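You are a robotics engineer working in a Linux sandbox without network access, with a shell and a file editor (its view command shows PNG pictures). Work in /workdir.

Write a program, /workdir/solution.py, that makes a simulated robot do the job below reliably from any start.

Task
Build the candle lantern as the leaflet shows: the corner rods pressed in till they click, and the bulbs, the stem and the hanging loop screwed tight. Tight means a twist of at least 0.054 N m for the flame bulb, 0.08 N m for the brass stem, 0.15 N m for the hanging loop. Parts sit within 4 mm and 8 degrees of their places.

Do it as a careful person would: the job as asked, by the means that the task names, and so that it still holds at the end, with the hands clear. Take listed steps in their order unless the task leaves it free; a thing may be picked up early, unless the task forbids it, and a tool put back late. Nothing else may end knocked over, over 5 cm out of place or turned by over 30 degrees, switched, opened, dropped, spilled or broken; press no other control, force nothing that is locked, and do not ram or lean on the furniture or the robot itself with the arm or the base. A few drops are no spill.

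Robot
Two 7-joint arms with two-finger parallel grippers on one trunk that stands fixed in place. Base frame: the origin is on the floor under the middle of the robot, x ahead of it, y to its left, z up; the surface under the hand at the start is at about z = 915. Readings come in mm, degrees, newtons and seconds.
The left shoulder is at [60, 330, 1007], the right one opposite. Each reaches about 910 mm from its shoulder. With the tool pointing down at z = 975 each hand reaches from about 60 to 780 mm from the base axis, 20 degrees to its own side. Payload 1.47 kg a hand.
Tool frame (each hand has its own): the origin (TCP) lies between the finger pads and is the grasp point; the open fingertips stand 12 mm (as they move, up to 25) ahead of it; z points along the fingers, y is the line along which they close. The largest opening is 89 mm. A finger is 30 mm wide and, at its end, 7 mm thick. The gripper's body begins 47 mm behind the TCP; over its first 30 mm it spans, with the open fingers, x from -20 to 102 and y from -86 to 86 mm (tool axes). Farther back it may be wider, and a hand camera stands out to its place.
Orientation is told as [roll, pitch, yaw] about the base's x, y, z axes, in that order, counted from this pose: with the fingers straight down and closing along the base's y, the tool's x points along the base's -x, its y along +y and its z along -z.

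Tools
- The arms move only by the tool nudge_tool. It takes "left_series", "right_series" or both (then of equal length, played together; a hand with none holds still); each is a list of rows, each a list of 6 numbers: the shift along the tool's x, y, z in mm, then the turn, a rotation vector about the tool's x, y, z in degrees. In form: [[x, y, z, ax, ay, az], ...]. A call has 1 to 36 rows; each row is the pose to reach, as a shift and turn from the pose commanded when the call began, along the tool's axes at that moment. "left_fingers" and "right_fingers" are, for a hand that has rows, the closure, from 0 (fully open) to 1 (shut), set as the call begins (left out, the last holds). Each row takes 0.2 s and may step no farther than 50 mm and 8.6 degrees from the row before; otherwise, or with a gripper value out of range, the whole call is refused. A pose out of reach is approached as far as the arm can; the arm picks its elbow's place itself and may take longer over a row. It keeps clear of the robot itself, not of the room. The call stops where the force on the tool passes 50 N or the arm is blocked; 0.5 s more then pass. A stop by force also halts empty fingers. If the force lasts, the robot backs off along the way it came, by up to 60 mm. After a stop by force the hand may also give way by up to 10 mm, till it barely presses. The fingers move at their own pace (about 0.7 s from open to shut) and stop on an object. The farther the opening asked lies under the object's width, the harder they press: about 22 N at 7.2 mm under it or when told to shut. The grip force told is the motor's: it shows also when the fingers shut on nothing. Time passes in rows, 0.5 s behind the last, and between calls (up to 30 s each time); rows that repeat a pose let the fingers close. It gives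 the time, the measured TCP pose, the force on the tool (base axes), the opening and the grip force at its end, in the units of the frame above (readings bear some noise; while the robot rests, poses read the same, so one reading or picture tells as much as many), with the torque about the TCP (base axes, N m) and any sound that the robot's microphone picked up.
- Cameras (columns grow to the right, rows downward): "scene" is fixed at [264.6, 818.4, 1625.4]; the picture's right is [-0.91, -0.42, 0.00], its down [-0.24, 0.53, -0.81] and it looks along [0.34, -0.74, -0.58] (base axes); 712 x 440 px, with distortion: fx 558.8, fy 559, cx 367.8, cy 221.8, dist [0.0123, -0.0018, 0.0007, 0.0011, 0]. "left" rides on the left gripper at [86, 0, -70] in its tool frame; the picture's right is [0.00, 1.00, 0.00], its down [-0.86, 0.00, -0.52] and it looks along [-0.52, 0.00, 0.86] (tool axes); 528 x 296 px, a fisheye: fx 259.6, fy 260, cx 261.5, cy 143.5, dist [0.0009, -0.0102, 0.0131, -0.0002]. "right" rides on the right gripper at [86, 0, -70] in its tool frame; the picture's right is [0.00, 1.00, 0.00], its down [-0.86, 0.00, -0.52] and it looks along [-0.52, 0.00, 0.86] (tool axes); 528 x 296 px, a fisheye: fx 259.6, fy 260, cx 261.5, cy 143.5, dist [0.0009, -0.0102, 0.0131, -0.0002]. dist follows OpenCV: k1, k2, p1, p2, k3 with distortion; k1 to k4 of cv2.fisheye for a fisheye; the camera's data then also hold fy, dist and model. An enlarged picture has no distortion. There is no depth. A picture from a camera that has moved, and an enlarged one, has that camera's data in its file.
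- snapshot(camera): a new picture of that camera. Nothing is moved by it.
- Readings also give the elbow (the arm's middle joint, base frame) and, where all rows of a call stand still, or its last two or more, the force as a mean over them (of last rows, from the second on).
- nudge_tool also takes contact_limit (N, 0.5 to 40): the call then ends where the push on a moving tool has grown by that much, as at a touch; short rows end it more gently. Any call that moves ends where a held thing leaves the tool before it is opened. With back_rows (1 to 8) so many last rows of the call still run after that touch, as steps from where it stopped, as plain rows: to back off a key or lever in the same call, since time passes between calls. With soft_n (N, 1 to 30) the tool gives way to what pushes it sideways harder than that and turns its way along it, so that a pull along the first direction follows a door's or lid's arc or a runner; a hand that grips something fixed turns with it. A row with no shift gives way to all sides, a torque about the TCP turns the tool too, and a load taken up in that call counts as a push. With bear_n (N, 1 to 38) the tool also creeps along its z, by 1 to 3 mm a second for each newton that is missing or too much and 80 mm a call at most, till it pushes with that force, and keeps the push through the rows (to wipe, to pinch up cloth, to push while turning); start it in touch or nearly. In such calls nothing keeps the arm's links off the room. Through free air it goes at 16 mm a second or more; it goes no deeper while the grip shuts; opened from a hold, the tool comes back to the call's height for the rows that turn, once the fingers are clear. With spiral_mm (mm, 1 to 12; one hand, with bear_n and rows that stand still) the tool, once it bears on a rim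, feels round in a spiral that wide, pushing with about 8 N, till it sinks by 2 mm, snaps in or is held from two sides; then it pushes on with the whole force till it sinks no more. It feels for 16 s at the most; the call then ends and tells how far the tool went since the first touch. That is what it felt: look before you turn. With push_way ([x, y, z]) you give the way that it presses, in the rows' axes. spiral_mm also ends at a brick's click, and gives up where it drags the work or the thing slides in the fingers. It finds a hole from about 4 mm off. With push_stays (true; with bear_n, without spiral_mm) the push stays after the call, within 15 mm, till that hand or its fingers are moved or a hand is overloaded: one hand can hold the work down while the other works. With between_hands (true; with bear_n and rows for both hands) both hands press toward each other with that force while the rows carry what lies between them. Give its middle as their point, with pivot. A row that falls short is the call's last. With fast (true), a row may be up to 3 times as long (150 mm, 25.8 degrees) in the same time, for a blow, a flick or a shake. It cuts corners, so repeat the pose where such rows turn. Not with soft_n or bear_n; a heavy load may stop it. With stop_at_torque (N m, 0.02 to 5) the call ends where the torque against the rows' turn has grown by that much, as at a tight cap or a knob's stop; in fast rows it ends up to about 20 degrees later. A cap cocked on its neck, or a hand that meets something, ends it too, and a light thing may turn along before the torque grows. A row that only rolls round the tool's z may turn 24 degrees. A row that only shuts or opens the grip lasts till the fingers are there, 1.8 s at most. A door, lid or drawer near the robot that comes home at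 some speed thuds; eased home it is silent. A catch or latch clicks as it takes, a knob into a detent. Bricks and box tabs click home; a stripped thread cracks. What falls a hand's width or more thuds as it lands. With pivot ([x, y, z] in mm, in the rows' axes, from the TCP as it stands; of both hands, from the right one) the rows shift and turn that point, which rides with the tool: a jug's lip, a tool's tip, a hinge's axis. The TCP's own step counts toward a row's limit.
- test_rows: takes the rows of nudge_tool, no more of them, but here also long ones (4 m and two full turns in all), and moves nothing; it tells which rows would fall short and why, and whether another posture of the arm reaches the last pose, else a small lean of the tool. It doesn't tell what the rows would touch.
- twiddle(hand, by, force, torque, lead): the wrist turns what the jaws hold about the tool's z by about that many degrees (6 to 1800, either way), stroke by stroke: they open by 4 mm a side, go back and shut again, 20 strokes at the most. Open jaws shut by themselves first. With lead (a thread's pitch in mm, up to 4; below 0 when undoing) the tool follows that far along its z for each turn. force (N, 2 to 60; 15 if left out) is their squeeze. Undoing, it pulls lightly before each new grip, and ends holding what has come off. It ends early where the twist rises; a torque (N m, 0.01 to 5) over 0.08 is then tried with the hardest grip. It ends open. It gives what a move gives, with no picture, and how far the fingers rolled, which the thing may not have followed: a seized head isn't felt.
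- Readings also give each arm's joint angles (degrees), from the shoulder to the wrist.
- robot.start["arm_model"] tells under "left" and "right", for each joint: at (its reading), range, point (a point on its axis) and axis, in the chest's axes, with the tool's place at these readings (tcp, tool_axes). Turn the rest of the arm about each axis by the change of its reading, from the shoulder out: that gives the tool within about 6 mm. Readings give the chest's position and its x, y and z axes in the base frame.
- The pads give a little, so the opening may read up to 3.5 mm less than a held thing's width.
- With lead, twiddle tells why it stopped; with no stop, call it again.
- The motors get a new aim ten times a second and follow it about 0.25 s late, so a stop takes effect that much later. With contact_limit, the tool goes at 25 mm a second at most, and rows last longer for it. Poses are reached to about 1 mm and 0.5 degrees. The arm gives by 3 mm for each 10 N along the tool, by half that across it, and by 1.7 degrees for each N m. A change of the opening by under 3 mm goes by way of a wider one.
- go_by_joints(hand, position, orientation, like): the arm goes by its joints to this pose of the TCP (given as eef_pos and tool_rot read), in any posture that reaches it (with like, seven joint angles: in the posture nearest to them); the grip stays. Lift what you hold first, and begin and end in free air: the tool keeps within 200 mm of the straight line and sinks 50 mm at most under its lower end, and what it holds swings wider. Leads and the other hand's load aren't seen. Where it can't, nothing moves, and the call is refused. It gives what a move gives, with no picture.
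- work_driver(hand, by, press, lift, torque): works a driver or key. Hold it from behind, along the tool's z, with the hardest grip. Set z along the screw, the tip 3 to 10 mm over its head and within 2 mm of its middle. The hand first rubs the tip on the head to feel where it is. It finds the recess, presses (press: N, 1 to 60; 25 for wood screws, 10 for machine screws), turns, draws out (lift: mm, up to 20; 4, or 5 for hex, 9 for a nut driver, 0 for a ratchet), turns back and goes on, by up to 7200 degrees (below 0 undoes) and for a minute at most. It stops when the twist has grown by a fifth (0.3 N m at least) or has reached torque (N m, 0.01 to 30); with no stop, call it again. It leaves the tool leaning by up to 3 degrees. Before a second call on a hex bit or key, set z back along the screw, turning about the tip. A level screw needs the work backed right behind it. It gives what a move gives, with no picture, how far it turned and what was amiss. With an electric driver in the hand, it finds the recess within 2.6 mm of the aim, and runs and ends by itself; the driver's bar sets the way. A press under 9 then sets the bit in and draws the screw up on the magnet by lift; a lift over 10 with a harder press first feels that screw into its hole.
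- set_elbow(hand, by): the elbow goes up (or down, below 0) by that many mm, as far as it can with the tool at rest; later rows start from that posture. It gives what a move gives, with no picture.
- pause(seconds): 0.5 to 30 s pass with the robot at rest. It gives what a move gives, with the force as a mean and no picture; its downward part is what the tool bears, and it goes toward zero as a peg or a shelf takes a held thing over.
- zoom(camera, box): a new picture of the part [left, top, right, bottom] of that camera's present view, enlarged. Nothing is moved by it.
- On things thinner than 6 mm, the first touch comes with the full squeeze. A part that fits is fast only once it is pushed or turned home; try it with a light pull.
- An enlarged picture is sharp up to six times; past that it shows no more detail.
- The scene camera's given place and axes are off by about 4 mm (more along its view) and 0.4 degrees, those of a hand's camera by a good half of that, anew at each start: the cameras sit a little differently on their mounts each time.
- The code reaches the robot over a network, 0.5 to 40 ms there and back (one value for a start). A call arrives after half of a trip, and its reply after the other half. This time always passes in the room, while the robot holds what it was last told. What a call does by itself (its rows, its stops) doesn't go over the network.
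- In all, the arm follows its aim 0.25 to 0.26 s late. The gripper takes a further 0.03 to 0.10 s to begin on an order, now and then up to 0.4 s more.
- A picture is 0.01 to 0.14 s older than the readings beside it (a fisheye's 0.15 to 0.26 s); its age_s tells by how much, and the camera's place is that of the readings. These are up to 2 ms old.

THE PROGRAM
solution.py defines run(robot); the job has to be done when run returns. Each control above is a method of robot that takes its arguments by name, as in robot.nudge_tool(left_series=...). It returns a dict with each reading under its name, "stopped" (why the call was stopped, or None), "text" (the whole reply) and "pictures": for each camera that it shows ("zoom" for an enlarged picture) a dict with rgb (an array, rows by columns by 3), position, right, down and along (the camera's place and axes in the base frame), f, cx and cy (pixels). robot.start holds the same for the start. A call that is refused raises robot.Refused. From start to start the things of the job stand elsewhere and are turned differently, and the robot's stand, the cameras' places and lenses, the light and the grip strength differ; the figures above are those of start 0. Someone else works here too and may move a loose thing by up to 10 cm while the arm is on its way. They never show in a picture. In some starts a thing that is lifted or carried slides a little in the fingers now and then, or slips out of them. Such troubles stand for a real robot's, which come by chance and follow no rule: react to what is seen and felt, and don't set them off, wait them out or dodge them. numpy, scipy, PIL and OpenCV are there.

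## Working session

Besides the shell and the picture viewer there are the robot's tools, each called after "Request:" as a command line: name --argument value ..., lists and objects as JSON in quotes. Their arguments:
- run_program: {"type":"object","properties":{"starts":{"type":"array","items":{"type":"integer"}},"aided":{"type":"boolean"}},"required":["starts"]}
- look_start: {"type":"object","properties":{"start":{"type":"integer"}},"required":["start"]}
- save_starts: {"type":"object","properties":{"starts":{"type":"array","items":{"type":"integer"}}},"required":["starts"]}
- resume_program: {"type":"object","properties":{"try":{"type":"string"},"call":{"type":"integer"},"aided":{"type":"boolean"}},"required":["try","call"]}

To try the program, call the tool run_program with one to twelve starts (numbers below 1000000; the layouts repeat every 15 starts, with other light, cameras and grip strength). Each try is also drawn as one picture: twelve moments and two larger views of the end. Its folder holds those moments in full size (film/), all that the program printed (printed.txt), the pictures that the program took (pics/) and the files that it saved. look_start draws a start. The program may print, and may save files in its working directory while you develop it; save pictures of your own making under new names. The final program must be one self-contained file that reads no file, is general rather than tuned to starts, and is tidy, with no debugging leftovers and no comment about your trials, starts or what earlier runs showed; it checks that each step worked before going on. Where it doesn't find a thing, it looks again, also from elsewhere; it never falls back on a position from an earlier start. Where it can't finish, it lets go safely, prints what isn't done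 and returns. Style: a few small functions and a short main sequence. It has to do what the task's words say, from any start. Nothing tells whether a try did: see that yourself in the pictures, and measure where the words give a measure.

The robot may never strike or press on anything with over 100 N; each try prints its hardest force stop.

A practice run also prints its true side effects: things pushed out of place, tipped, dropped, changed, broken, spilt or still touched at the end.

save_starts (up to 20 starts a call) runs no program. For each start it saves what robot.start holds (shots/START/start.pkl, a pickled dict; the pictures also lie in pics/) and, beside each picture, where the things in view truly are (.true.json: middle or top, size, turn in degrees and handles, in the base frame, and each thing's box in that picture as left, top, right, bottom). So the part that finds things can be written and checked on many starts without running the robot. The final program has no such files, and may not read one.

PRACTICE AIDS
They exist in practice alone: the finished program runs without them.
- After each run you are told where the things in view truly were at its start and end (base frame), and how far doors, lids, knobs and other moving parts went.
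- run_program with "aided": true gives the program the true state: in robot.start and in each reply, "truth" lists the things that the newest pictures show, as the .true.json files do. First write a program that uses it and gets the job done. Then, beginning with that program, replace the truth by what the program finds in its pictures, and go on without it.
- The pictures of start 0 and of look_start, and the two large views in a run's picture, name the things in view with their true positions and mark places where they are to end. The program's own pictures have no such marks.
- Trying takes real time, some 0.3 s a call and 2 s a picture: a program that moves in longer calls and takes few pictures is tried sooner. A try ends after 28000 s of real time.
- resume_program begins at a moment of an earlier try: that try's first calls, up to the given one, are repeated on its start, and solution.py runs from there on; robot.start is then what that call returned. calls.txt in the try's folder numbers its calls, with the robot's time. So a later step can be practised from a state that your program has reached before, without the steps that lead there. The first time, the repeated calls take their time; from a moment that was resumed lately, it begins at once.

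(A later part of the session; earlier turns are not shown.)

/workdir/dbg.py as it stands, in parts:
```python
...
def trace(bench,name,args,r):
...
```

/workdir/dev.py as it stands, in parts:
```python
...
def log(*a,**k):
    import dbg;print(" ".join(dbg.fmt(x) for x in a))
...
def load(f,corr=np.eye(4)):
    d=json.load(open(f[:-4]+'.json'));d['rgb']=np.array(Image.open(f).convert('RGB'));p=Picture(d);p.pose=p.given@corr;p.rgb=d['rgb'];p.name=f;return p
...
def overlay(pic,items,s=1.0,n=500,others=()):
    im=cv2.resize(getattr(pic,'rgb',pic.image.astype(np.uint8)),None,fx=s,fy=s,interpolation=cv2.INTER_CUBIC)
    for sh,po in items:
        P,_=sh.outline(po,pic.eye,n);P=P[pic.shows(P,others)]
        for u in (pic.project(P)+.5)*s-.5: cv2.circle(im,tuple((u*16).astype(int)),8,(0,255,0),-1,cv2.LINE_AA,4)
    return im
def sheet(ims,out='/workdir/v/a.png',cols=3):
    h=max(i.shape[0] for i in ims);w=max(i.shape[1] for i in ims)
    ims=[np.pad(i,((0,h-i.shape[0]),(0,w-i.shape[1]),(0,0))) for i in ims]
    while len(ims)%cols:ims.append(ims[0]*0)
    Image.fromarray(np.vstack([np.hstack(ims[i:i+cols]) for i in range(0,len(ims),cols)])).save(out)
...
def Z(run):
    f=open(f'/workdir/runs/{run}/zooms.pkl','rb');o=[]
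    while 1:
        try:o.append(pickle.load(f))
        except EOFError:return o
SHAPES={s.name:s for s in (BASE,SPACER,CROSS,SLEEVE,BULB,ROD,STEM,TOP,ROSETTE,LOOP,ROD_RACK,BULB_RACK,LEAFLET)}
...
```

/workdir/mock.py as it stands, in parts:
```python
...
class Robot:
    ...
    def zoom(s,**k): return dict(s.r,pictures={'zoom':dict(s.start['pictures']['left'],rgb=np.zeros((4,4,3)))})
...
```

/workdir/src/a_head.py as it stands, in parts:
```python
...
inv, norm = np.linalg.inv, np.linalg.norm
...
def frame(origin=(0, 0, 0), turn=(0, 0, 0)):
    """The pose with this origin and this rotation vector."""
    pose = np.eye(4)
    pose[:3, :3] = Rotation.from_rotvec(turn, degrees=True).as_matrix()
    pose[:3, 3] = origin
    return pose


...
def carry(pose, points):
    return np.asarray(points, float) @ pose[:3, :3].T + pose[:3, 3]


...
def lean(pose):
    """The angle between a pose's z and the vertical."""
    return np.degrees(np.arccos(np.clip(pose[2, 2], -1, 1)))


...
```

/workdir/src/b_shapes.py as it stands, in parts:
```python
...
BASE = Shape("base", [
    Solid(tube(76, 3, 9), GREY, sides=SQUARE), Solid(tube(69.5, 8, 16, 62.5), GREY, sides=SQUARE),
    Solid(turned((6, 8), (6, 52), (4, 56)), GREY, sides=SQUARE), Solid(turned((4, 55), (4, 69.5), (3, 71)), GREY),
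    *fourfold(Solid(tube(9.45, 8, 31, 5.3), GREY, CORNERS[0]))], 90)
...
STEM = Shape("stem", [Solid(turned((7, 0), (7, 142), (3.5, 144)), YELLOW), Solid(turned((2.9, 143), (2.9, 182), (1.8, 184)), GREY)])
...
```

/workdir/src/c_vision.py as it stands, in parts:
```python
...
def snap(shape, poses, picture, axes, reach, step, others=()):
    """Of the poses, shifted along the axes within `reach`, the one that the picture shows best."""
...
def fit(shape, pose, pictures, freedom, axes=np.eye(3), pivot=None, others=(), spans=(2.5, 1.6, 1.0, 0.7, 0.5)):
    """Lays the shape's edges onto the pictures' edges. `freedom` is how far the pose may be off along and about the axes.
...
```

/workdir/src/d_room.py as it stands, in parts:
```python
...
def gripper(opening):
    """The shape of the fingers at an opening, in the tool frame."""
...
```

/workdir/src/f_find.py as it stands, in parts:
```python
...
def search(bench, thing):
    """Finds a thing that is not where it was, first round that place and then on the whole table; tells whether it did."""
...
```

```bash
cd /workdir && ls runs/020_start49/o39* runs/020_start47/o39* runs/020_start49/film runs/020_start49/pics | tail -120 | tr '\n' ' '; python3 - <<'E'
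import cv2,numpy as np
fs=['runs/020_start49/o392_load.jpg','runs/020_start49/o392_host.jpg','runs/020_start47/o398_load.jpg','runs/020_start47/o398_host.jpg']
ims=[cv2.imread(f) for f in fs]
print([i.shape for i in ims])
ims=[cv2.resize(i,(int(i.shape[1]*640/i.shape[0]),640)) for i in ims]
W=max(ims[0].shape[1]+ims[1].shape[1],ims[2].shape[1]+ims[3].shape[1])
rows=[np.hstack([a,b,np.zeros((640,W-a.shape[1]-b.shape[1],3),np.uint8)]) for a,b in (ims[:2],ims[2:])]
cv2.imwrite('v/a.png',np.vstack(rows))
E
```

```text
136_zoom.json 136_zoom.png 144_zoom.json 144_zoom.png 146_zoom.json 146_zoom.png 156_zoom.json 156_zoom.png 157_zoom.json 157_zoom.png 164_zoom.json 164_zoom.png 167_zoom.json 167_zoom.png 178_zoom.json 178_zoom.png 179_zoom.json 179_zoom.png 185_zoom.json 185_zoom.png 191_zoom.json 191_zoom.png 200_zoom.json 200_zoom.png 201_zoom.json 201_zoom.png 208_zoom.json 208_zoom.png 211_zoom.json 211_zoom.png 221_zoom.json 221_zoom.png 222_zoom.json 222_zoom.png 228_zoom.json 228_zoom.png 232_zoom.json 232_zoom.png 239_zoom.json 239_zoom.png 240_zoom.json 240_zoom.png 248_zoom.json 248_zoom.png 251_zoom.json 251_zoom.png 262_zoom.json 262_zoom.png 271_zoom.json 271_zoom.png 272_zoom.json 272_zoom.png 277_zoom.json 277_zoom.png 279_zoom.json 279_zoom.png 287_zoom.json 287_zoom.png 295_zoom.json 295_zoom.png 296_zoom.json 296_zoom.png 302_zoom.json 302_zoom.png 304_zoom.json 304_zoom.png 314_zoom.json 314_zoom.png 321_zoom.json 321_zoom.png 322_zoom.json 322_zoom.png 331_zoom.json 331_zoom.png 333_zoom.json 333_zoom.png 344_zoom.json 344_zoom.png 346_zoom.json 346_zoom.png 355_zoom.json 355_zoom.png 358_zoom.json 358_zoom.png 368_zoom.json 368_zoom.png 369_zoom.json 369_zoom.png 370_zoom.json 370_zoom.png 376_zoom.json 376_zoom.png 378_zoom.json 378_zoom.png 387_zoom.json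 387_zoom.png 388_zoom.json 388_zoom.png 389_zoom.json 389_zoom.png 394_zoom.json 394_zoom.png 396_zoom.json 396_zoom.png 407_zoom.json 407_zoom.png 408_zoom.json 408_zoom.png 409_zoom.json 409_zoom.png 415_zoom.json 415_zoom.png 419_zoom.json 419_zoom.png 428_zoom.json 428_zoom.png 429_zoom.json 429_zoom.png 430_zoom.json 430_zoom.png [(528, 528, 3), (528, 528, 3), (528, 528, 3), (528, 528, 3)]
```

View /workdir/v/a.png

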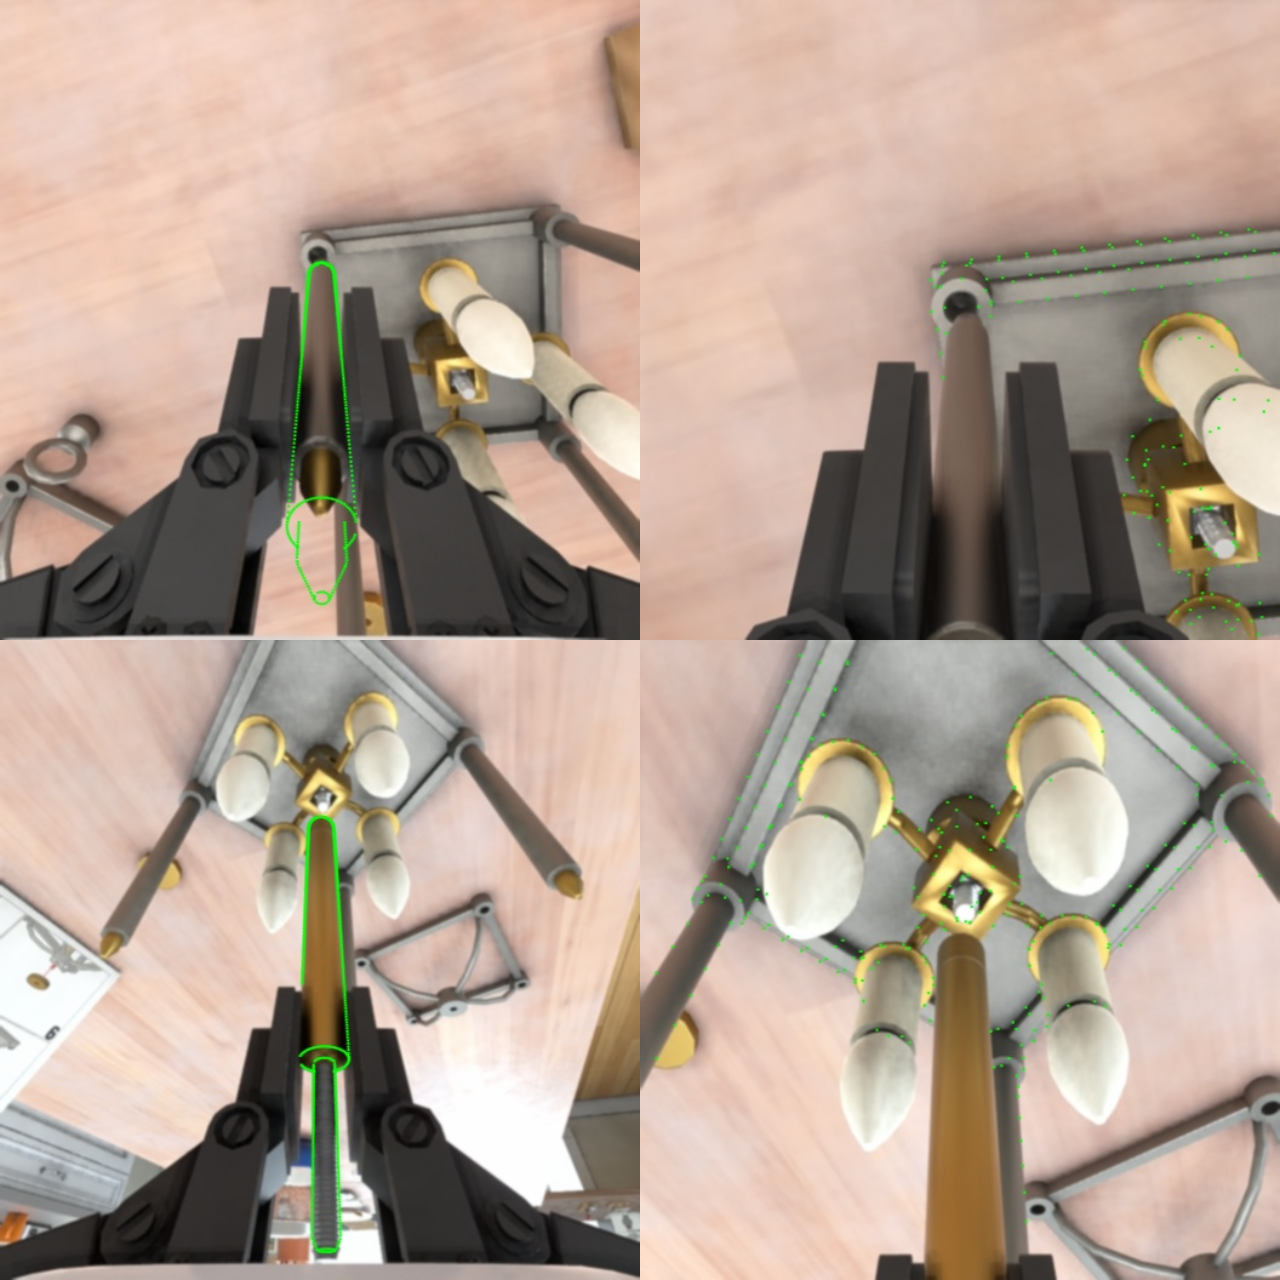

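```bash
cd /workdir && cat >> dev.py <<'E'
def replay(run):
    zs=Z(run);fs=sorted(glob.glob(f'/workdir/runs/{run}/pics/*zoom.png'),key=lambda f:int(os.path.basename(f).split('_')[0]))
    return {z[0]:(z,f) for z,f in zip([z for z in zs],fs)} if len(zs)==len(fs) else print('count',len(zs),len(fs))
def pic_at(R,n):
    z,f=R[n];p=load(f);lv,mt=z[4];p.pose=lv@p.given@mt;p.blockers=[(gripper(round(z[3])),z[2])];p.z=z;p.tool=z[2];return p
E
grep -E "^(39[3-9]|40[0-9]|41[01]) " runs/020_start47/trace.txt | cut -c1-330; python3 - <<'E'
from dev import *
R=replay('020_start47');print(list(R)[-10:])
E
```

```text
393 879.5 nudge_tool right rows=2 {'right_fingers': 0.952755905511811} p=[601.9, -281.8, 1070.2] r=[0.1, -11.5, -131.6] F=[0.2, -0.4, 0.2] M=[0.02, 0.02, 0.01] o=14.3 g=25.7 J=[6.3, 22.5, 3.1, 69.4, -8.6, 97.0, -39.5] 
394 880.8 nudge_tool right rows=4 {} p=[602.4, -281.8, 1115.2] r=[0.2, -11.6, -131.6] F=[0.7, 0.5, -0.2] M=[-0.01, -0.02, -0.02] o=14.3 g=25.1 J=[6.9, 26.2, 3.0, 56.3, -9.1, 106.3, -40.5] 
395 886.6 nudge_tool right rows=25 {} p=[517.1, 129.7, 1155.3] r=[-0.8, -14.0, 71.1] F=[0.2, 0.1, -1.5] M=[0.0, -0.01, 0.0] o=14.3 g=25.0 J=[45.4, 32.9, -5.0, 44.0, 8.8, 90.4, 151.6] 
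396 886.6 zoom right rows=0 {'camera': 'right', 'box': [97, 0, 425, 296]} p=[517.1, 129.7, 1155.3] r=[-0.8, -14.0, 71.1] F=[0.2, 0.1, -1.5] M=[0.0, -0.01, 0.0] o=14.3 g=25.0 J=[45.4, 32.9, -5.0, 44.0, 8.8, 90.4, 151.6] 
397 886.6 zoom right rows=0 {'camera': 'right', 'box': [162, 0, 360, 150]} p=[517.1, 129.7, 1155.3] r=[-0.8, -14.0, 71.1] F=[0.2, 0.1, -1.5] M=[0.0, -0.01, 0.0] o=14.3 g=25.0 J=[45.4, 32.9, -5.0, 44.0, 8.8, 90.4, 151.6] 
398 886.6 zoom right rows=0 {'camera': 'right', 'box': [214, 19, 308, 113]} p=[517.1, 129.7, 1155.3] r=[-0.8, -14.0, 71.1] F=[0.2, 0.1, -1.5] M=[0.0, -0.01, 0.0] o=14.3 g=25.0 J=[45.4, 32.9, -5.0, 44.0, 8.8, 90.4, 151.6] 
399 888.8 nudge_tool right rows=1 {} p=[517.5, 130.1, 1135.9] r=[0.4, -12.6, 70.8] F=[0.5, -0.4, -1.6] M=[0.03, 0.01, 0.02] o=14.3 g=25.3 J=[45.3, 33.2, -4.9, 46.3, 9.1, 89.7, 151.4] 
400 889.5 nudge_tool right rows=1 {} p=[518.4, 129.7, 1135.7] r=[0.4, -12.6, 70.8] F=[-0.2, -0.1, -1.2] M=[0.02, -0.01, 0.01] o=14.3 g=25.5 J=[45.2, 33.4, -4.9, 46.0, 9.2, 89.8, 151.3] 
401 890.2 nudge_tool right rows=1 {} p=[519.5, 129.7, 1135.9] r=[0.3, -12.6, 70.8] F=[-0.2, 0.9, -0.9] M=[-0.02, -0.02, -0.04] o=14.3 g=25.2 J=[45.0, 33.8, -4.9, 45.3, 9.2, 90.1, 151.3] 
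402 891.5 nudge_tool right rows=3 {'contact_limit': 5.0} p=[519.0, 129.3, 1133.4] r=[0.0, -12.9, 70.9] F=[-0.4, -0.4, -0.1] M=[0.01, 0.02, 0.01] o=14.3 g=25.1 J=[45.4, 32.3, -5.0, 48.4, 9.0, 88.2, 151.1] stopped in row 3 (right hand): touch
403 893.4 nudge_tool right rows=7 {'bear_n': 7, 'push_way': [0.22325011601095138, -2.7755575615628914e-17, 0.9747611941912218], 'soft_n': 2} p=[518.5, 129.1, 1133.3] r=[0.2, -12.8, 70.8] F=[-0.9, -0.6, 6.1] M=[0.01, -0.02, 0.0] o=14.3 g=25.3 J=[45.3, 32.3, -5.0, 48.4, 9.1, 88.3, 151.1] 
404 894.1 nudge_tool right rows=1 {} p=[519.1, 129.1, 1133.3] r=[0.4, -12.7, 70.8] F=[-0.6, 0.8, 4.1] M=[0.05, -0.02, 0.03] o=14.3 g=25.0 J=[45.1, 32.8, -4.9, 47.5, 9.2, 88.9, 151.1] 
405 894.8 nudge_tool right rows=1 {} p=[519.7, 128.3, 1133.5] r=[0.8, -12.5, 70.8] F=[0.1, 0.0, 3.0] M=[0.1, -0.04, -0.01] o=14.3 g=24.6 J=[44.8, 33.6, -4.8, 45.9, 9.5, 90.0, 151.1] 
406 895.6 nudge_tool right rows=1 {} p=[519.0, 128.7, 1133.3] r=[0.5, -12.3, 70.8] F=[0.5, 0.7, 1.1] M=[0.03, -0.17, 0.01] o=14.3 g=25.2 J=[45.0, 33.6, -4.9, 46.0, 9.2, 90.0, 151.2] 
407 896.3 nudge_tool right rows=1 {} p=[519.2, 127.8, 1133.4] r=[0.8, -12.3, 70.8] F=[0.3, 0.4, 0.3] M=[0.09, -0.06, -0.01] o=14.3 g=25.2 J=[44.8, 33.7, -4.8, 45.7, 9.4, 90.3, 151.1] 
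408 897.0 nudge_tool right rows=1 {} p=[519.3, 127.9, 1133.4] r=[0.8, -12.1, 70.7] F=[0.5, 0.2, -0.6] M=[-0.02, 0.02, 0.0] o=14.3 g=25.4 J=[44.8, 34.1, -4.8, 45.0, 9.4, 90.8, 151.2] 
409 897.7 nudge_tool right rows=1 {} p=[518.2, 127.7, 1135.2] r=[0.8, -12.2, 70.8] F=[-0.4, -0.6, -1.2] M=[-0.01, 0.03, 0.03] o=14.3 g=25.1 J=[44.9, 33.8, -4.8, 45.2, 9.4, 90.7, 151.2] 
410 898.9 nudge_tool right rows=3 {'contact_limit': 5.0} p=[518.6, 127.0, 1133.7] r=[0.7, -12.4, 70.8] F=[0.6, -0.1, -1.0] M=[0.04, 0.02, 0.02] o=14.3 g=25.8 J=[44.9, 32.9, -4.9, 47.1, 9.4, 89.6, 151.0] stopped in row 3 (right hand): touch
411 900.8 nudge_tool right rows=7 {'bear_n': 7, 'push_way': [0.21473532716706317, -0.011932006040171292, 0.9765993889504087], 'soft_n': 2} p=[518.4, 126.4, 1133.7] r=[0.7, -12.7, 70.8] F=[-0.7, -0.3, 5.7] M=[0.02, 0.04, 0.01] o=14.3 g=25.4 J=[44.9, 32.1, -4.9, 48.6, 9.5, 88.6, 150.8] 
[367, 369, 378, 379, 380, 387, 389, 396, 397, 398]
```

```bash
cd /workdir && cat > t.py <<'E'
from dev import *
R=replay('020_start47')
ps=[pic_at(R,n) for n in (396,397,398)]
z=ps[0].z;held=z[2]@z[6][1];things=[(SHAPES.get(n),p) for n,p in z[7] if n in SHAPES]
base=[p for s,p in things if s is BASE][0]
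log(held,base)
axes=z[2][:3,:3];waist=carry(held,(0,0,132))
pose=snap(STEM,[held],ps[0],axes.T[1:2],3,.5)
pose,sh=fit(STEM,pose,ps,(1,1,.7,.7,1,.7),axes,waist);log(pose,sh)
p2,sh=fit(STEM,pose,ps,(4,1,4,.7,4,.7),axes,waist);log(p2,sh)
for p in ps:
    b,sh=fit(BASE,base,[p],(3,3,1.5,.3,.3,2),others=[t for t in things if t[0] is not BASE]+[(STEM,pose)]);log(b,sh)
b=frame((519.7,127.5,914.1),(0,0,35.9))
sheet([overlay(ps[2],[(STEM,pose),(BASE,b)],1.3,2500),overlay(ps[2],[],1.3)],cols=2)
E
python3 t.py
```

```text
<520.1,132.4,92.4 y-173.6 l2.2> <519.0,129.0,-0.2 y36.0 l0.3>
<521.5,130.2,92.5 y-173.6 l1.8> 0.91
<521.5,130.2,92.5 y-173.6 l1.8> 0.91
<520.0,127.6,-0.6 y35.9 l0.3> 0.8
<519.6,127.4,-1.3 y35.7 l0.1> 0.68
<519.3,127.5,-1.3 y35.7 l0.2> 0.72
```

View /workdir/v/a.png

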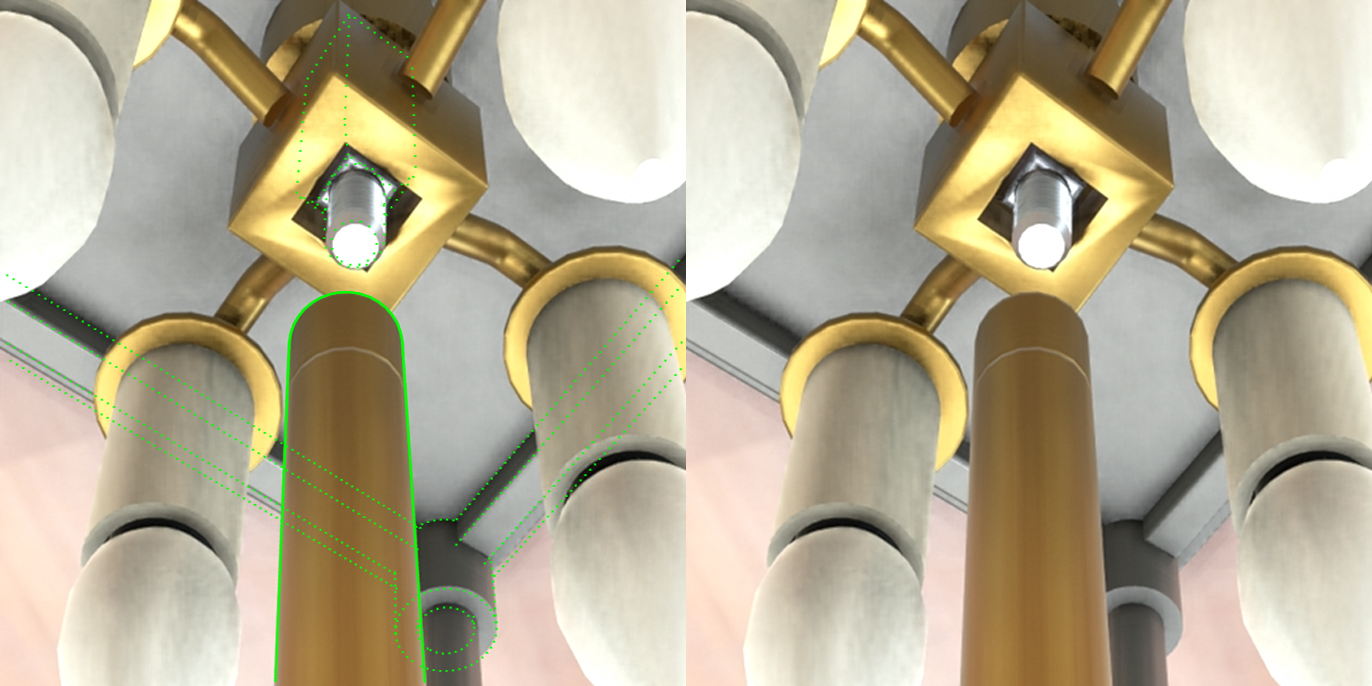

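```bash
cd /workdir && cat >> dev.py <<'E'
def calls(run):
    import ast;o={}
    for l in open(f'/workdir/runs/{run}/trace.txt'):
        n=int(l.split()[0]);g=lambda k:np.array(ast.literal_eval(re.search(' '+k+r'=(\[.*?\])',l)[1]))
        P=frame(g('p'));P[:3,:3]=Rotation.from_euler('xyz',g('r'),degrees=True).as_matrix()*(-1,1,-1)
        o[n]=dict(pose=P,F=g('F'),M=g('M'),line=l,name=l.split()[2],side=l.split()[3])
    return o
E
cat >> t.py <<'E'
C=calls('020_start47');lv=z[4][0];ld=inv(z[2])@pose
for n in range(398,476):
    c=C[n];tip=lv@c['pose']@ld
    if 'contact' in c['line'] or 'bear' in c['line'] or n<412: log(n,tip[:3,3]-(519.7,127.5,915),lean(tip),c['F'],c['M'],'C' if 'contact' in c['line'] else 'B' if 'bear' in c['line'] else '')
E
python3 t.py | tail -n +7; grep -h -A3 "^[0-9]* [0-9]*s host" runs/020_start*/log.txt | grep -E "down|bear|spiral" | awk '{print $3,$4,$5,$6}' | sort | uniq -c | wc -l
```

```text
398 [1.76 2.73 92.5] 1.81 [0.2 0.1 -1.5] [0 -0.01 0] 
399 [-1.84 0.72 73.1] 0.14 [0.5 -0.4 -1.6] [0.03 0.01 0.02] 
400 [-0.94 0.32 72.9] 0.14 [-0.2 -0.1 -1.2] [0.02 -0.01 0.01] 
401 [0.4 0.23 73.1] 0.22 [-0.2 0.9 -0.9] [-0.02 -0.02 -0.04] 
402 [0.86 0.31 70.6] 0.52 [-0.4 -0.4 -0.1] [0.01 0.02 0.01] C
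403 [-0.2 0.04 70.5] 0.31 [-0.9 -0.6 6.1] [0.01 -0.02 0] B
404 [-0.16 -0.04 70.5] 0.09 [-0.6 0.8 4.1] [0.05 -0.02 0.03] 
405 [-0.67 -1 70.7] 0.36 [0.1 0 3] [0.1 -0.04 -0.01] 
406 [-0.83 -1.33 70.5] 0.4 [0.5 0.7 1.1] [0.03 -0.17 0.01] 
407 [-1.33 -1.98 70.6] 0.5 [0.3 0.4 0.3] [0.09 -0.06 -0.01] 
408 [-1.41 -2.36 70.6] 0.67 [0.5 0.2 -0.6] [-0.02 0.02 0] 
409 [-2.42 -2.32 72.4] 0.58 [-0.4 -0.6 -1.2] [-0.01 0.03 0.03] 
410 [-1.61 -2.62 70.9] 0.36 [0.6 -0.1 -1] [0.04 0.02 0.02] C
411 [-1.56 -2.5 70.9] 0.2 [-0.7 -0.3 5.7] [0.02 0.04 0.01] B
418 [2.04 2.05 70.8] 0.4 [-0.2 0.9 -0.2] [-0.01 0.04 0.02] C
419 [1.75 1.51 70.7] 0.39 [-0.6 0.3 5.5] [0.01 -0.05 0] B
425 [-1.74 0.82 70.6] 0.14 [0.1 -0.5 -0.3] [-0.01 -0.03 0.01] C
426 [-1.85 0.71 71] 0.35 [-0.3 1.1 6.4] [0.02 0.06 -0.02] B
433 [1.18 -1.03 70.7] 0.4 [-0.3 0.1 0.2] [-0.01 0.01 0.02] C
434 [1.49 -0.82 70.7] 0.14 [-2.2 0.1 5.1] [-0.02 0.13 0.01] B
441 [-3.48 -0.9 70.8] 0.32 [0.3 -1 -0.3] [0 -0.01 -0.01] C
442 [-3.49 -0.96 70.7] 0.22 [-0.5 -0.1 6.8] [-0.06 0.1 0] B
449 [3.42 2 70.6] 0.29 [0.4 0.4 -0.9] [0.02 0 0.01] C
450 [3.05 1.76 70.6] 0.09 [-0.5 -0.6 6.3] [-0.09 0.12 0.01] B
457 [1.88 -3.42 70.4] 0.22 [0.2 0.4 -0.6] [-0.01 -0.04 0.01] C
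458 [1.95 -3.14 70.4] 0.09 [-0.7 -0.1 7.2] [-0.08 0.11 -0.03] B
465 [-2.27 2.55 70.4] 0.51 [0.4 0.2 0.3] [0.02 -0.06 0.01] C
466 [-2.1 3.14 70.4] 0.22 [0.1 0.4 5.5] [0 -0.02 0.03] B
473 [-0.86 -0.48 70.7] 0.3 [-1.1 0.1 0.3] [-0.04 -0.01 0.01] C
474 [-0.71 -0.22 70.6] 0.22 [-0.5 -0.1 5.6] [0.05 0.11 0.02] B
133
```

```bash
cd /workdir && for s in 45 46 47 48 49 50 51 52; do echo "== $s"; grep -E " load |  down|  bear|  spiral|TROUBLE|mount" runs/020_start$s/log.txt | awk '/ load /{printf "\n%s %s:", $1,$4; next} /down|bear|spiral/ && !/TROUBLE/{gsub(/[\[\]]/,"");printf " %s(%s)",substr($3,1,1),$6; next} {printf "\n%s", $0}' | cut -c1-220 | grep -vE ": d\(-?[0-1](\.[0-9]*)?\)$"; done
```

```text
== 45

44 111s mount right [0.02 1.33 0.12 0.42 0.17 -0.09] <597.4,50.6,-0.9 y9.6 l0.2> 0.81
59 133s mount left [3.86 1.47 -2.14 0.09 -0.46 0.44] <600.5,51.4,0.9 y8.8 l0.3> 0.76
130 sleeve: d(1.66) b(0.56)
151 sleeve: d(45.5) b(0.37)
210 bulb: d(5.02) b(3.22) b(3.02) d(5.22) b(3.62) b(3.52) d(4.02) b(0.02)
255 bulb: d(4.42) b(3.82) d(4.72) b(3.92) d(4.72) b(4.12) d(0.62)
418 rod: d(-3.12)
438 rod: d(-2.69)
511 top: d(1.59) b(1.19)
532 rosette: d(2.13) b(2.13)
556 loop: d(1.58) b(1.48)
610 1277s    ! nudge_tool stopped in row 11 (left hand): the torque grew by the amount asked; the commanded pose is now the measured one
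610 1277s stroke stopped in row 11 (left hand): the torque grew by the amount 1310 <536.1,123.8,274.5 y-62.9 l178.9> [-4.4 1.7 -0.5] [-0.1 -0.03 -0.06]
794 1458s    ! nudge_tool stopped in row 2 (left hand): the torque grew by the amount asked; the commanded pose is now the measured one
794 1458s stroke stopped in row 2 (left hand): the torque grew by the amount  1489 <536.6,122.8,274.7 y76.5 l179.2> [0.8 0.2 0.4] [0 0.11 -0.12]
976 1637s    ! nudge_tool stopped in row 2 (left hand): the torque grew by the amount asked; the commanded pose is now the measured one
976 1637s stroke stopped in row 2 (left hand): the torque grew by the amount  1529 <536.0,122.9,275.0 y33.7 l179.6> [1 0 1.2] [0.11 0.07 -0.21]
== 46

52 117s mount right [2.01 3.76 -6.13 0.45 -0.51 0.67] <616.8,58.8,1.8 y-8.3 l0.4> 0.85
66 138s mount left [2.51 0.31 -0.68 0.38 -0.17 0.18] <616.2,57.1,-0.0 y-7.8 l0.1> 0.8
402 top: d(2.31) b(1.91)
482 1135s    ! nudge_tool stopped in row 10 (left hand): the torque grew by the amount asked; the commanded pose is now the measured one
482 1135s stroke stopped in row 10 (left hand): the torque grew by the amount 1372 <393.4,136.7,274.8 y26.4 l179.9> [-0.8 1.6 0] [0.01 0 -0.01]
664 1312s    ! nudge_tool stopped in row 2 (left hand): the torque grew by the amount asked; the commanded pose is now the measured one
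664 1312s stroke stopped in row 2 (left hand): the torque grew by the amount  1455 <393.8,138.2,275.1 y-14.9 l179.6> [0.1 2 0.3] [-0.07 0.01 -0.09]
846 1488s    ! nudge_tool stopped in row 2 (left hand): the torque grew by the amount asked; the commanded pose is now the measured one
846 1488s stroke stopped in row 2 (left hand): the torque grew by the amount  1496 <394.8,139.9,274.7 y-56.2 l179.6> [0 0.6 0.3] [0 0.02 -0.19]
== 47

45 113s mount right [0.56 3 2.15 0.41 -0.37 0.3] <519.0,129.3,1.1 y35.9 l0.1> 0.9
60 135s mount left [0.73 0.85 0.77 0.07 0.09 0.04] <518.6,130.8,-0.8 y36.3 l0.1> 0.82
119 cross: d(5.14) b(0.44)
175 sleeve: d(44.1) b(43) s(-0.67)
192 sleeve: d(1.94) b(1.14)
380 rod: d(14.4) b(14.3) s(-2.41)
398 stem: d(7.71) b(7.61) d(8.01) b(8.01) d(7.91) b(7.81) d(7.71) b(8.11) d(7.81) b(7.81) d(7.91) b(7.81) d(7.71) b(7.71) d(7.51) b(7.51) d(7.51) b(7.51) d(7.81) b(7.71)
475 961s TROUBLE the stem did not go into its place
480 971s TROUBLE the stem met something where it was to be put down
484 975s TROUBLE the stem met something where it was to be put down
488 979s TROUBLE the stem met something where it was to be put down
491 982s TROUBLE the stem met something where it was to be put down
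494 986s TROUBLE the stem met something where it was to be put down
497 989s TROUBLE the stem met something where it was to be put down
502 994s TROUBLE the stem met something where it was to be put down
506 998s TROUBLE the stem met something where it was to be put down
511 1002s TROUBLE the stem met something where it was to be put down
514 1006s TROUBLE the stem met something where it was to be put down
519 1010s TROUBLE the stem met something where it was to be put down
== 48

45 112s mount right [1.6 3.89 -1.57 0.64 0.07 0.53] <654.3,-26.2,2.4 y-23.1 l0.4> 0.66
61 136s mount left [-1.58 7.65 -7.61 1.48 0.48 0.61] <653.1,-26.0,3.1 y-23.0 l0.4> 0.59
141 cross: d(22.2) b(-0.58)
204 359s TROUBLE no hand can take the sleeve to its place
218 388s TROUBLE no hand can take the sleeve to its place
230 414s TROUBLE no hand can take the sleeve to its place
242 440s TROUBLE no hand can take the sleeve to its place
254 466s TROUBLE no hand can take the sleeve to its place
266 492s TROUBLE no hand can take the sleeve to its place
== 49

48 116s mount right [1.1 4.24 -8.01 0.3 -0.37 1.07] <521.5,115.5,4.7 y-12.8 l0.3> 0.68
65 139s mount left [-0.36 -2.56 6.92 -0.49 0.11 -0.63] <523.1,112.9,-2.6 y-11.3 l0.0> 0.62
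154 sleeve: d(2.92) b(2.02)
392 rod: d(5.31) b(5.51) d(5.41) b(4.91) d(5.31) b(5.31) d(5.41) b(5.21) d(5.51) b(5.11) d(5.41) b(5.31) d(5.51) b(5.41) d(5.31) b(5.21) d(5.41) b(5.41) d(5.31) b(5.21)
440 890s TROUBLE the rod did not go into its place
444 896s TROUBLE the rod met something where it was to be put down
447 900s TROUBLE the rod met something where it was to be put down
451 904s TROUBLE the rod met something where it was to be put down
454 908s TROUBLE the rod met something where it was to be put down
457 911s TROUBLE the rod met something where it was to be put down
460 915s TROUBLE the rod met something where it was to be put down
463 920s TROUBLE the rod met something where it was to be put down
466 923s TROUBLE the rod met something where it was to be put down
470 928s TROUBLE the rod met something where it was to be put down
473 932s TROUBLE the rod met something where it was to be put down
476 936s TROUBLE the rod met something where it was to be put down
== 50

44 112s mount right [-0.1 0.7 4.76 -0.16 -0.43 0.42] <527.7,117.7,0.2 y0.7 l0.2> 0.82
59 134s mount left [-0.32 1.51 1.19 0.37 -0.07 -0.42] <528.8,120.0,-2.5 y1.2 l0.1> 0.87
175 bulb: d(1.68) b(1.18)
319 rod: d(9.62) b(9.52) d(9.62) b(9.52) d(9.52) b(9.42) d(9.42) b(9.42) d(25.4) b(24.8) d(3.92) b(-11)
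437 rosette: d(3.07) b(2.87)
502 1183s    ! nudge_tool stopped in row 19 (left hand): the torque grew by the amount asked; the commanded pose is now the measured one
502 1183s stroke stopped in row 19 (left hand): the torque grew by the amount 1367 <534.1,122.3,277.7 y-11.9 l179.4> [-3.5 5.6 -1.5] [-0.16 -0.08 -0.03]
684 1361s    ! nudge_tool stopped in row 2 (left hand): the torque grew by the amount asked; the commanded pose is now the measured one
684 1361s stroke stopped in row 2 (left hand): the torque grew by the amount  1494 <536.2,123.0,277.3 y-53.9 l179.3> [-0.1 1 0.3] [-0.06 0.05 -0.17]
868 1544s    ! nudge_tool stopped in row 2 (left hand): the torque grew by the amount asked; the commanded pose is now the measured one
868 1544s stroke stopped in row 2 (left hand): the torque grew by the amount  1536 <537.1,122.8,277.5 y86.3 l179.2> [0.4 0 -0.4] [0.01 0.06 -0.11]
== 51

51 117s mount right [1.61 1.6 -5.13 0.44 -0.78 0.63] <539.5,40.9,2.0 y0.9 l0.1> 0.68
68 141s mount left [-1.83 0.5 -0.22 0.05 -0.12 0.13] <542.8,40.8,-1.1 y1.5 l0.1> 0.85
114 spacer: d(43.6) b(0.86)
173 sleeve: d(1.57) b(0.77)
204 sleeve: d(4.68) b(-0.22)
278 bulb: d(-2.67)
293 666s TROUBLE no hand can take the bulb to its place
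309 698s TROUBLE no hand can take the bulb to its place
325 731s TROUBLE no hand can take the bulb to its place
341 764s TROUBLE no hand can take the bulb to its place
353 793s TROUBLE no hand can take the bulb to its place
368 825s TROUBLE no hand can take the bulb to its place
== 52

45 110s mount right [-0.77 0.41 -4.57 0.05 -0.3 0.26] <621.6,32.1,0.1 y9.6 l0.0> 0.7
62 135s mount left [-0.14 -0.24 3.49 0.06 -0.13 0.03] <623.0,30.2,-2.4 y9.6 l0.1> 0.89
124 spacer: d(51) b(39.4) b(35) b(33.6) d(13.4) b(-7.25)
158 320s TROUBLE the spacer fell off the lantern
159 322s TROUBLE no hand can take the spacer to its place
172 347s TROUBLE no hand can take the spacer to its place
185 374s TROUBLE no hand can take the spacer to its place
208 spacer: d(11.2) b(11.1) d(43.3) b(11.3) b(11.3) d(11.5) b(11.3) d(11.5) b(11.3) d(11.6) b(11.4) d(46.1) b(11.2) b(11.2) d(44.5) b(11.4) b(11.4) d(43.6) b(11.2) b(11.2) d(44.7) b(11.3) b(11.3) d(11.3) b(11.1)
278 524s TROUBLE the spacer did not go into its place
297 spacer: d(10.2) b(10.1) d(44.3) b(10.3) b(10.3) d(10.6) b(10.5) d(10.4) b(10.3) d(44.7) b(10.5) b(10.5) d(45.2) b(10.5) b(10.5) d(45) b(10.2) b(10.2) d(47) b(42) b(10.2) b(10.2) d(48.6) b(10.4) b(10.4) d(10.4) b(10.3
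366 664s TROUBLE the spacer did not go into its place
```

```bash
cd /workdir && sed -n 1,200p runs/020_start52/log.txt | cut -c1-210 | head -64; ls runs/020_start52/o*jpg | tr '\n' ' '
```

```text
34 64s large leaflet 0.5 0.55 <823.9,144.6,0.0 y10.9 l0.0>
34 64s large base 0.5 0.49 <613.0,30.0,0.0 y9.9 l0.0>
34 64s large full rod rack 0.55 0.67 <638.9,-222.2,0.0 y-1.4 l0.0>
34 64s large cross 0.51 0.69 <678.0,250.4,0.0 y17.7 l0.0>
34 64s large top frame 0.53 0.48 <444.2,347.5,0.0 y-17.6 l0.0>
34 64s large bulb rack 0.58 0.61 <420.8,-219.4,0.0 y0.1 l0.0>
45 110s mount right [-0.77 0.41 -4.57 0.05 -0.3 0.26] <621.6,32.1,0.1 y9.6 l0.0> 0.7
62 135s mount left [-0.14 -0.24 3.49 0.06 -0.13 0.03] <623.0,30.2,-2.4 y9.6 l0.1> 0.89
62 135s small [[spacer 1.69 343 177 0] [rosette 1.66 453 140 0] [loop 1.5 517 153 0] [bulb 1.46 339 -148 0] [bulb 1.43 544 -96 0] [bulb 1.42 353 -46 0] [sleeve 1.41 540 -356 0] [sleeve 1.38 492 -130 0] [sleeve 
66 174s inspect bulb <838.8,159.7,15.5 y-80.6 l96.0> 0.65
66 174s plan base 30.7 left 0 0 <623.0,30.2,0.0 y9.6 l0.0>
68 179s locate base <621.8,28.4,-0.2 y9.5 l0.0> 0.82 [-1.21 -1.86]
73 185s  at grasp -0.8 [0 -0.3 -0.4]
74 186s took base left 0 o 11.9 g 27.4 [-1.36 1.8 50.2]
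79 194s set down base <509.5,39.8,0.6 y-71.5 l0.2> [-3.3 2.1 -1.8]
82 197s locate base <509.2,38.5,0.2 y-71.4 l0.0> 0.73 [-0.77 -1.54]
82 197s room rosette 23.2 120.6
82 197s plan rosette 30.5 left 315 0 <453.3,140.0,0.0 y-0.9 l0.0>
84 201s locate rosette <454.5,138.9,0.1 y0.2 l0.0> 0.89 [1.13 -1.12]
86 204s  at grasp -0.1 [-1.1 0.8 1.3]
88 206s took rosette left 0 o 35.8 g 28.2 [0.67 -0.1 27.2]
92 213s set down rosette <371.5,233.9,-0.2 y59.0 l0.4> [1 0.2 0]
95 216s locate rosette <371.0,233.7,0.6 y59.2 l0.0> 0.93 [1.02 -1.34]
95 216s room loop -1 115.6
95 216s plan loop 31 left 0 0 <517.4,153.0,0.0 y-4.8 l0.0>
97 218s locate loop <518.1,152.5,-0.1 y-6.1 l0.0> 0.85 [0.63 -0.49]
101 222s  at grasp -0.7 [0.1 -0.9 0.3]
102 224s took loop left 0 o 6.5 g 28.1 [-0.57 0.4 45.6]
108 231s set down loop <550.9,274.2,-0.1 y-4.9 l0.2> [-1.3 -0.4 0.5]
111 233s locate loop <550.3,273.6,-0.3 y-3.8 l0.0> 0.81 [0.32 -1.44]
111 233s plan spacer 32.3 right 60 0 <343.1,176.6,0.0 y1.5 l0.0>
115 242s locate spacer <342.0,178.7,0.7 y1.7 l0.0> 0.98 [-1.08 2.13]
119 246s  at grasp -1.2 [-0.1 0.2 0.1]
120 247s took spacer right 0 o 27.7 g 23.3 [-0.44 -0.18 28.1]
124 253s  slid? 0.24 0.4 [-12.4 1 12.1 0.11 4.98 0.19]
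124 253s load spacer [-12.4 1 12.1 0.11 4.98 0.19] 0.4
124 253s host base <509.1,41.2,-0.2 y-71.2 l0.0> 0.65 [-2.67 0.78 -0.43 0.05 -0 0.11]
128 258s  down [0.33 0.04 51] [0 -0.8 0.6]
129 262s  bear [-0.47 0.74 39.4] [-1.2 0.1 9.1]
130 266s  bear [-1.27 1.54 35] [-1.5 1.9 11.5]
131 270s  bear [-0.87 1.64 33.6] [-1.8 0.6 10.6]
134 275s  down [1.19 -1.67 13.4] [1.5 -2.5 -0.1]
135 277s  bear [1.29 -3.07 -7.25] [-2.1 -2.3 10.6]
138 280s check spacer [5.61 3.14 0.06 0.72 -0.93 0.14] 0.13
141 287s check spacer [6.06 2.22 0.62 -0.22 0.36 0.32] 0.21
143 292s check spacer [1.45 1.19 -0.58 0.26 -0.18 -0.3] 0.15
154 310s small [[spacer 1.27 521 11 90] [spacer 0.9 522 11 0]]
158 320s inspect spacer <518.3,22.1,22.0 y96.1 l92.8> 0.71
158 320s TROUBLE the spacer fell off the lantern
159 322s plan spacer -1 None 0 0 None
159 322s TROUBLE no hand can take the spacer to its place
167 337s small [[spacer 1.25 521 11 90] [spacer 0.94 520 11 0]]
172 347s inspect spacer <517.9,21.9,22.6 y-166.2 l90.1> 0.95
172 347s plan spacer -1 None 0 0 None
172 347s TROUBLE no hand can take the spacer to its place
180 363s small [[spacer 1.26 521 11 90] [spacer 0.92 520 11 0]]
185 374s inspect spacer <517.6,21.9,22.3 y-158.5 l89.9> 0.96
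185 374s plan spacer -1 None 0 0 None
185 374s TROUBLE no hand can take the spacer to its place
193 389s small [[spacer 1.14 519 12 90] [spacer 0.88 519 11 0]]
198 400s inspect spacer <524.7,0.9,22.7 y-60.1 l90.4> 0.95
198 400s plan spacer 40.2 left -179.9 -40 <524.7,0.9,22.7 y-60.1 l90.4>
200 403s locate spacer <525.1,-1.0,23.7 y-60.5 l90.4> 0.9 [0.49 -1.93]
203 407s  at grasp -0.1 [-0.6 -0.1 0.5]
runs/020_start52/o066_inspect.jpg runs/020_start52/o068_locate.jpg runs/020_start52/o082_locate.jpg runs/020_start52/o084_locate.jpg runs/020_start52/o095_locate.jpg runs/020_start52/o097_locate.jpg runs/020_start52/o111_locate.jpg runs/020_start52/o115_locate.jpg runs/020_start52/o124_host.jpg runs/020_start52/o124_load.jpg runs/020_start52/o138_check.jpg runs/020_start52/o141_check.jpg runs/020_start52/o143_check.jpg runs/020_start52/o158_inspect.jpg runs/020_start52/o172_inspect.jpg runs/020_start52/o185_inspect.jpg runs/020_start52/o198_inspect.jpg runs/020_start52/o200_locate.jpg runs/020_start52/o208_host.jpg runs/020_start52/o208_load.jpg runs/020_start52/o287_locate.jpg runs/020_start52/o297_host.jpg runs/020_start52/o297_load.jpg 
```

```bash
cd /workdir && cat > js.py <<'E'
import sys,cv2,numpy as np
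run=sys.argv[1];size=int(sys.argv[2]);cols=int(sys.argv[3])
ims=[cv2.imread(f if '/' in f else f'runs/{run}/o{f}.jpg') for f in sys.argv[4:]]
ims=[cv2.resize(i,None,fx=size/max(i.shape),fy=size/max(i.shape)) for i in ims]
ims=[np.pad(i,((0,size-i.shape[0]),(0,size-i.shape[1]),(0,0))) for i in ims]
while len(ims)%cols: ims.append(ims[0]*0)
cv2.imwrite('v/a.png',np.vstack([np.hstack(ims[i:i+cols]) for i in range(0,len(ims),cols)]))
E
python3 js.py 020_start52 420 3 066_inspect 124_load 124_host 138_check 208_load 208_host; grep -E "^(119|12[0-9]|13[0-6]) " runs/020_start52/trace.txt | cut -c1-250; grep " small " runs/020_start52/log.txt | head -1
```

```text
119 246.0 nudge_tool right rows=5 {'contact_limit': 5} p=[342.5, 179.1, 944.2] r=[-0.3, 0.0, -118.3] F=[-0.1, 0.2, 0.1] M=[-0.01, 0.01, 0.03] o=44.6 g=0.0 J=[34.3, 26.1, 33.0, 90.5, -14.7, 67.8, 8.6] 
120 247.3 nudge_tool right rows=2 {'right_fingers': 0.7818918918918919} p=[342.3, 179.0, 943.9] r=[0.2, 0.1, -118.3] F=[-0.5, -0.2, -0.1] M=[0.02, -0.01, 0.02] o=27.7 g=23.3 J=[34.5, 25.9, 32.9, 90.9, -15.1, 67.6, 8.9] 
121 248.7 nudge_tool right rows=4 {} p=[343.1, 180.2, 989.6] r=[0.2, 0.1, -118.3] F=[0.2, -0.5, -0.9] M=[-0.01, 0.02, 0.01] o=27.7 g=23.3 J=[35.0, 24.8, 33.4, 84.7, -14.0, 74.5, 8.0] 
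122 253.1 nudge_tool right rows=19 {} p=[507.6, 37.6, 1036.7] r=[0.2, -0.1, 108.6] F=[0.1, -0.4, -1.7] M=[0.01, 0.03, 0.0] o=27.7 g=23.4 J=[32.1, 21.1, 9.4, 78.3, -3.3, 81.1, 112.8] 
123 253.1 zoom right rows=0 {'camera': 'right', 'box': [187, 131, 335, 278]} p=[507.6, 37.6, 1036.7] r=[0.2, -0.1, 108.6] F=[0.1, -0.4, -1.7] M=[0.01, 0.03, 0.0] o=27.7 g=23.4 J=[32.1, 21.1, 9.4, 78.3, -3.3, 81.1, 112.8] 
124 253.1 zoom right rows=0 {'camera': 'right', 'box': [108, 14, 407, 296]} p=[507.6, 37.6, 1036.7] r=[0.2, -0.1, 108.6] F=[0.1, -0.4, -1.7] M=[0.01, 0.03, 0.0] o=27.7 g=23.4 J=[32.1, 21.1, 9.4, 78.3, -3.3, 81.1, 112.8] 
125 254.5 nudge_tool right rows=1 {} p=[515.1, 26.7, 1028.7] r=[-0.1, -4.9, 108.3] F=[-0.5, 0.3, -0.1] M=[0.02, 0.0, -0.02] o=27.7 g=23.1 J=[28.7, 18.9, 9.4, 83.2, 1.6, 76.4, 108.9] 
126 255.2 nudge_tool right rows=1 {} p=[514.0, 27.8, 1028.0] r=[0.0, -4.9, 108.3] F=[0.5, -0.1, -0.2] M=[-0.06, 0.0, -0.01] o=27.7 g=22.4 J=[28.8, 19.0, 9.4, 83.3, 1.6, 76.4, 109.1] 
127 256.0 nudge_tool right rows=1 {} p=[515.1, 27.4, 1027.6] r=[0.0, -4.9, 108.3] F=[0.4, -0.9, -2.3] M=[0.02, 0.01, 0.03] o=27.7 g=23.4 J=[28.7, 19.1, 9.4, 83.1, 1.6, 76.4, 109.0] 
128 257.5 nudge_tool right rows=14 {'contact_limit': 5.0} p=[515.2, 27.5, 1013.9] r=[0.0, -4.9, 108.3] F=[0.0, -0.8, 0.6] M=[0.0, -0.01, 0.02] o=27.7 g=23.5 J=[28.7, 19.2, 9.4, 85.2, 1.6, 74.2, 108.9] stopped in row 5 (right hand): touch
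129 262.2 nudge_tool right rows=21 {'bear_n': 12, 'push_way': [0.08541692313736747, -0.0, 0.9963452961909064], 'soft_n': 2} p=[514.4, 28.2, 1002.3] r=[0.2, -5.6, 108.9] F=[-1.2, 0.1, 9.1] M=[0.14, 0.08, -0.03] o=27.7 g=23.1 J=[28.4, 19.3, 9.5, 87.1, 
130 266.4 nudge_tool right rows=18 {'bear_n': 12, 'push_way': [0.09758289975914947, -0.0034739919322160084, 0.9952213367159342], 'soft_n': 2} p=[513.6, 29.0, 997.9] r=[0.0, -6.1, 108.6] F=[-1.5, 1.9, 11.5] M=[0.15, -0.02, -0.02] o=27.7 g=23.4 J=[28.3
131 270.1 nudge_tool right rows=16 {'bear_n': 12, 'push_way': [0.10626407133623321, 6.938893903907228e-18, 0.9943379441332046], 'soft_n': 2} p=[514.0, 29.1, 996.5] r=[0.1, -6.0, 108.6] F=[-1.8, 0.6, 10.6] M=[0.16, 0.01, 0.01] o=27.7 g=23.1 J=[28.3, 1
132 271.2 nudge_tool right rows=3 {} p=[513.2, 26.9, 1019.0] r=[0.8, -5.4, 108.4] F=[-0.5, -0.2, -0.3] M=[0.01, 0.02, 0.04] o=27.7 g=23.4 J=[28.5, 19.3, 9.4, 84.2, 2.4, 75.8, 108.3] 
133 271.9 nudge_tool right rows=1 {} p=[515.7, 26.0, 1028.4] r=[0.0, -4.9, 108.5] F=[-0.6, -0.7, -1.9] M=[0.01, 0.01, 0.01] o=27.7 g=22.7 J=[28.7, 19.0, 9.3, 83.1, 1.7, 76.5, 108.5] 
134 275.0 nudge_tool right rows=14 {'contact_limit': 5.0} p=[516.7, 23.9, 976.3] r=[0.0, -4.9, 108.5] F=[1.5, -2.5, -0.1] M=[0.01, -0.03, 0.02] o=27.7 g=22.9 J=[28.5, 19.6, 9.0, 90.8, 1.8, 68.2, 107.8] stopped in row 13 (right hand): touch
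135 277.4 nudge_tool right rows=9 {'bear_n': 12, 'push_way': [0.08541692313736747, -0.0, 0.9963452961909065], 'soft_n': 2} p=[516.8, 22.5, 955.7] r=[-0.4, -5.1, 108.6] F=[-2.1, -2.3, 10.6] M=[-0.05, 0.12, 0.01] o=27.7 g=22.9 J=[28.4, 19.8, 8.9, 94.0,
136 279.3 nudge_tool right rows=2 {'right_fingers': 0.5593023255813954} p=[516.8, 22.5, 955.8] r=[-0.5, -5.1, 108.6] F=[0.2, -0.4, -0.1] M=[0.02, -0.03, -0.01] o=39.1 g=0.1 J=[28.4, 19.7, 8.9, 94.1, 1.9, 64.4, 107.3] 
62 135s small [[spacer 1.69 343 177 0] [rosette 1.66 453 140 0] [loop 1.5 517 153 0] [bulb 1.46 339 -148 0] [bulb 1.43 544 -96 0] [bulb 1.42 353 -46 0] [sleeve 1.41 540 -356 0] [sleeve 1.38 492 -130 0] [sleeve 1.36 423 -10 0] [sleeve 1.35 456 -358 0] [rosette 1.06 341 175 0] [bulb 1.01 492 -129 0] [sleeve 0.99 354 -48 0] [bulb 0.98 455 -355 0]]
```

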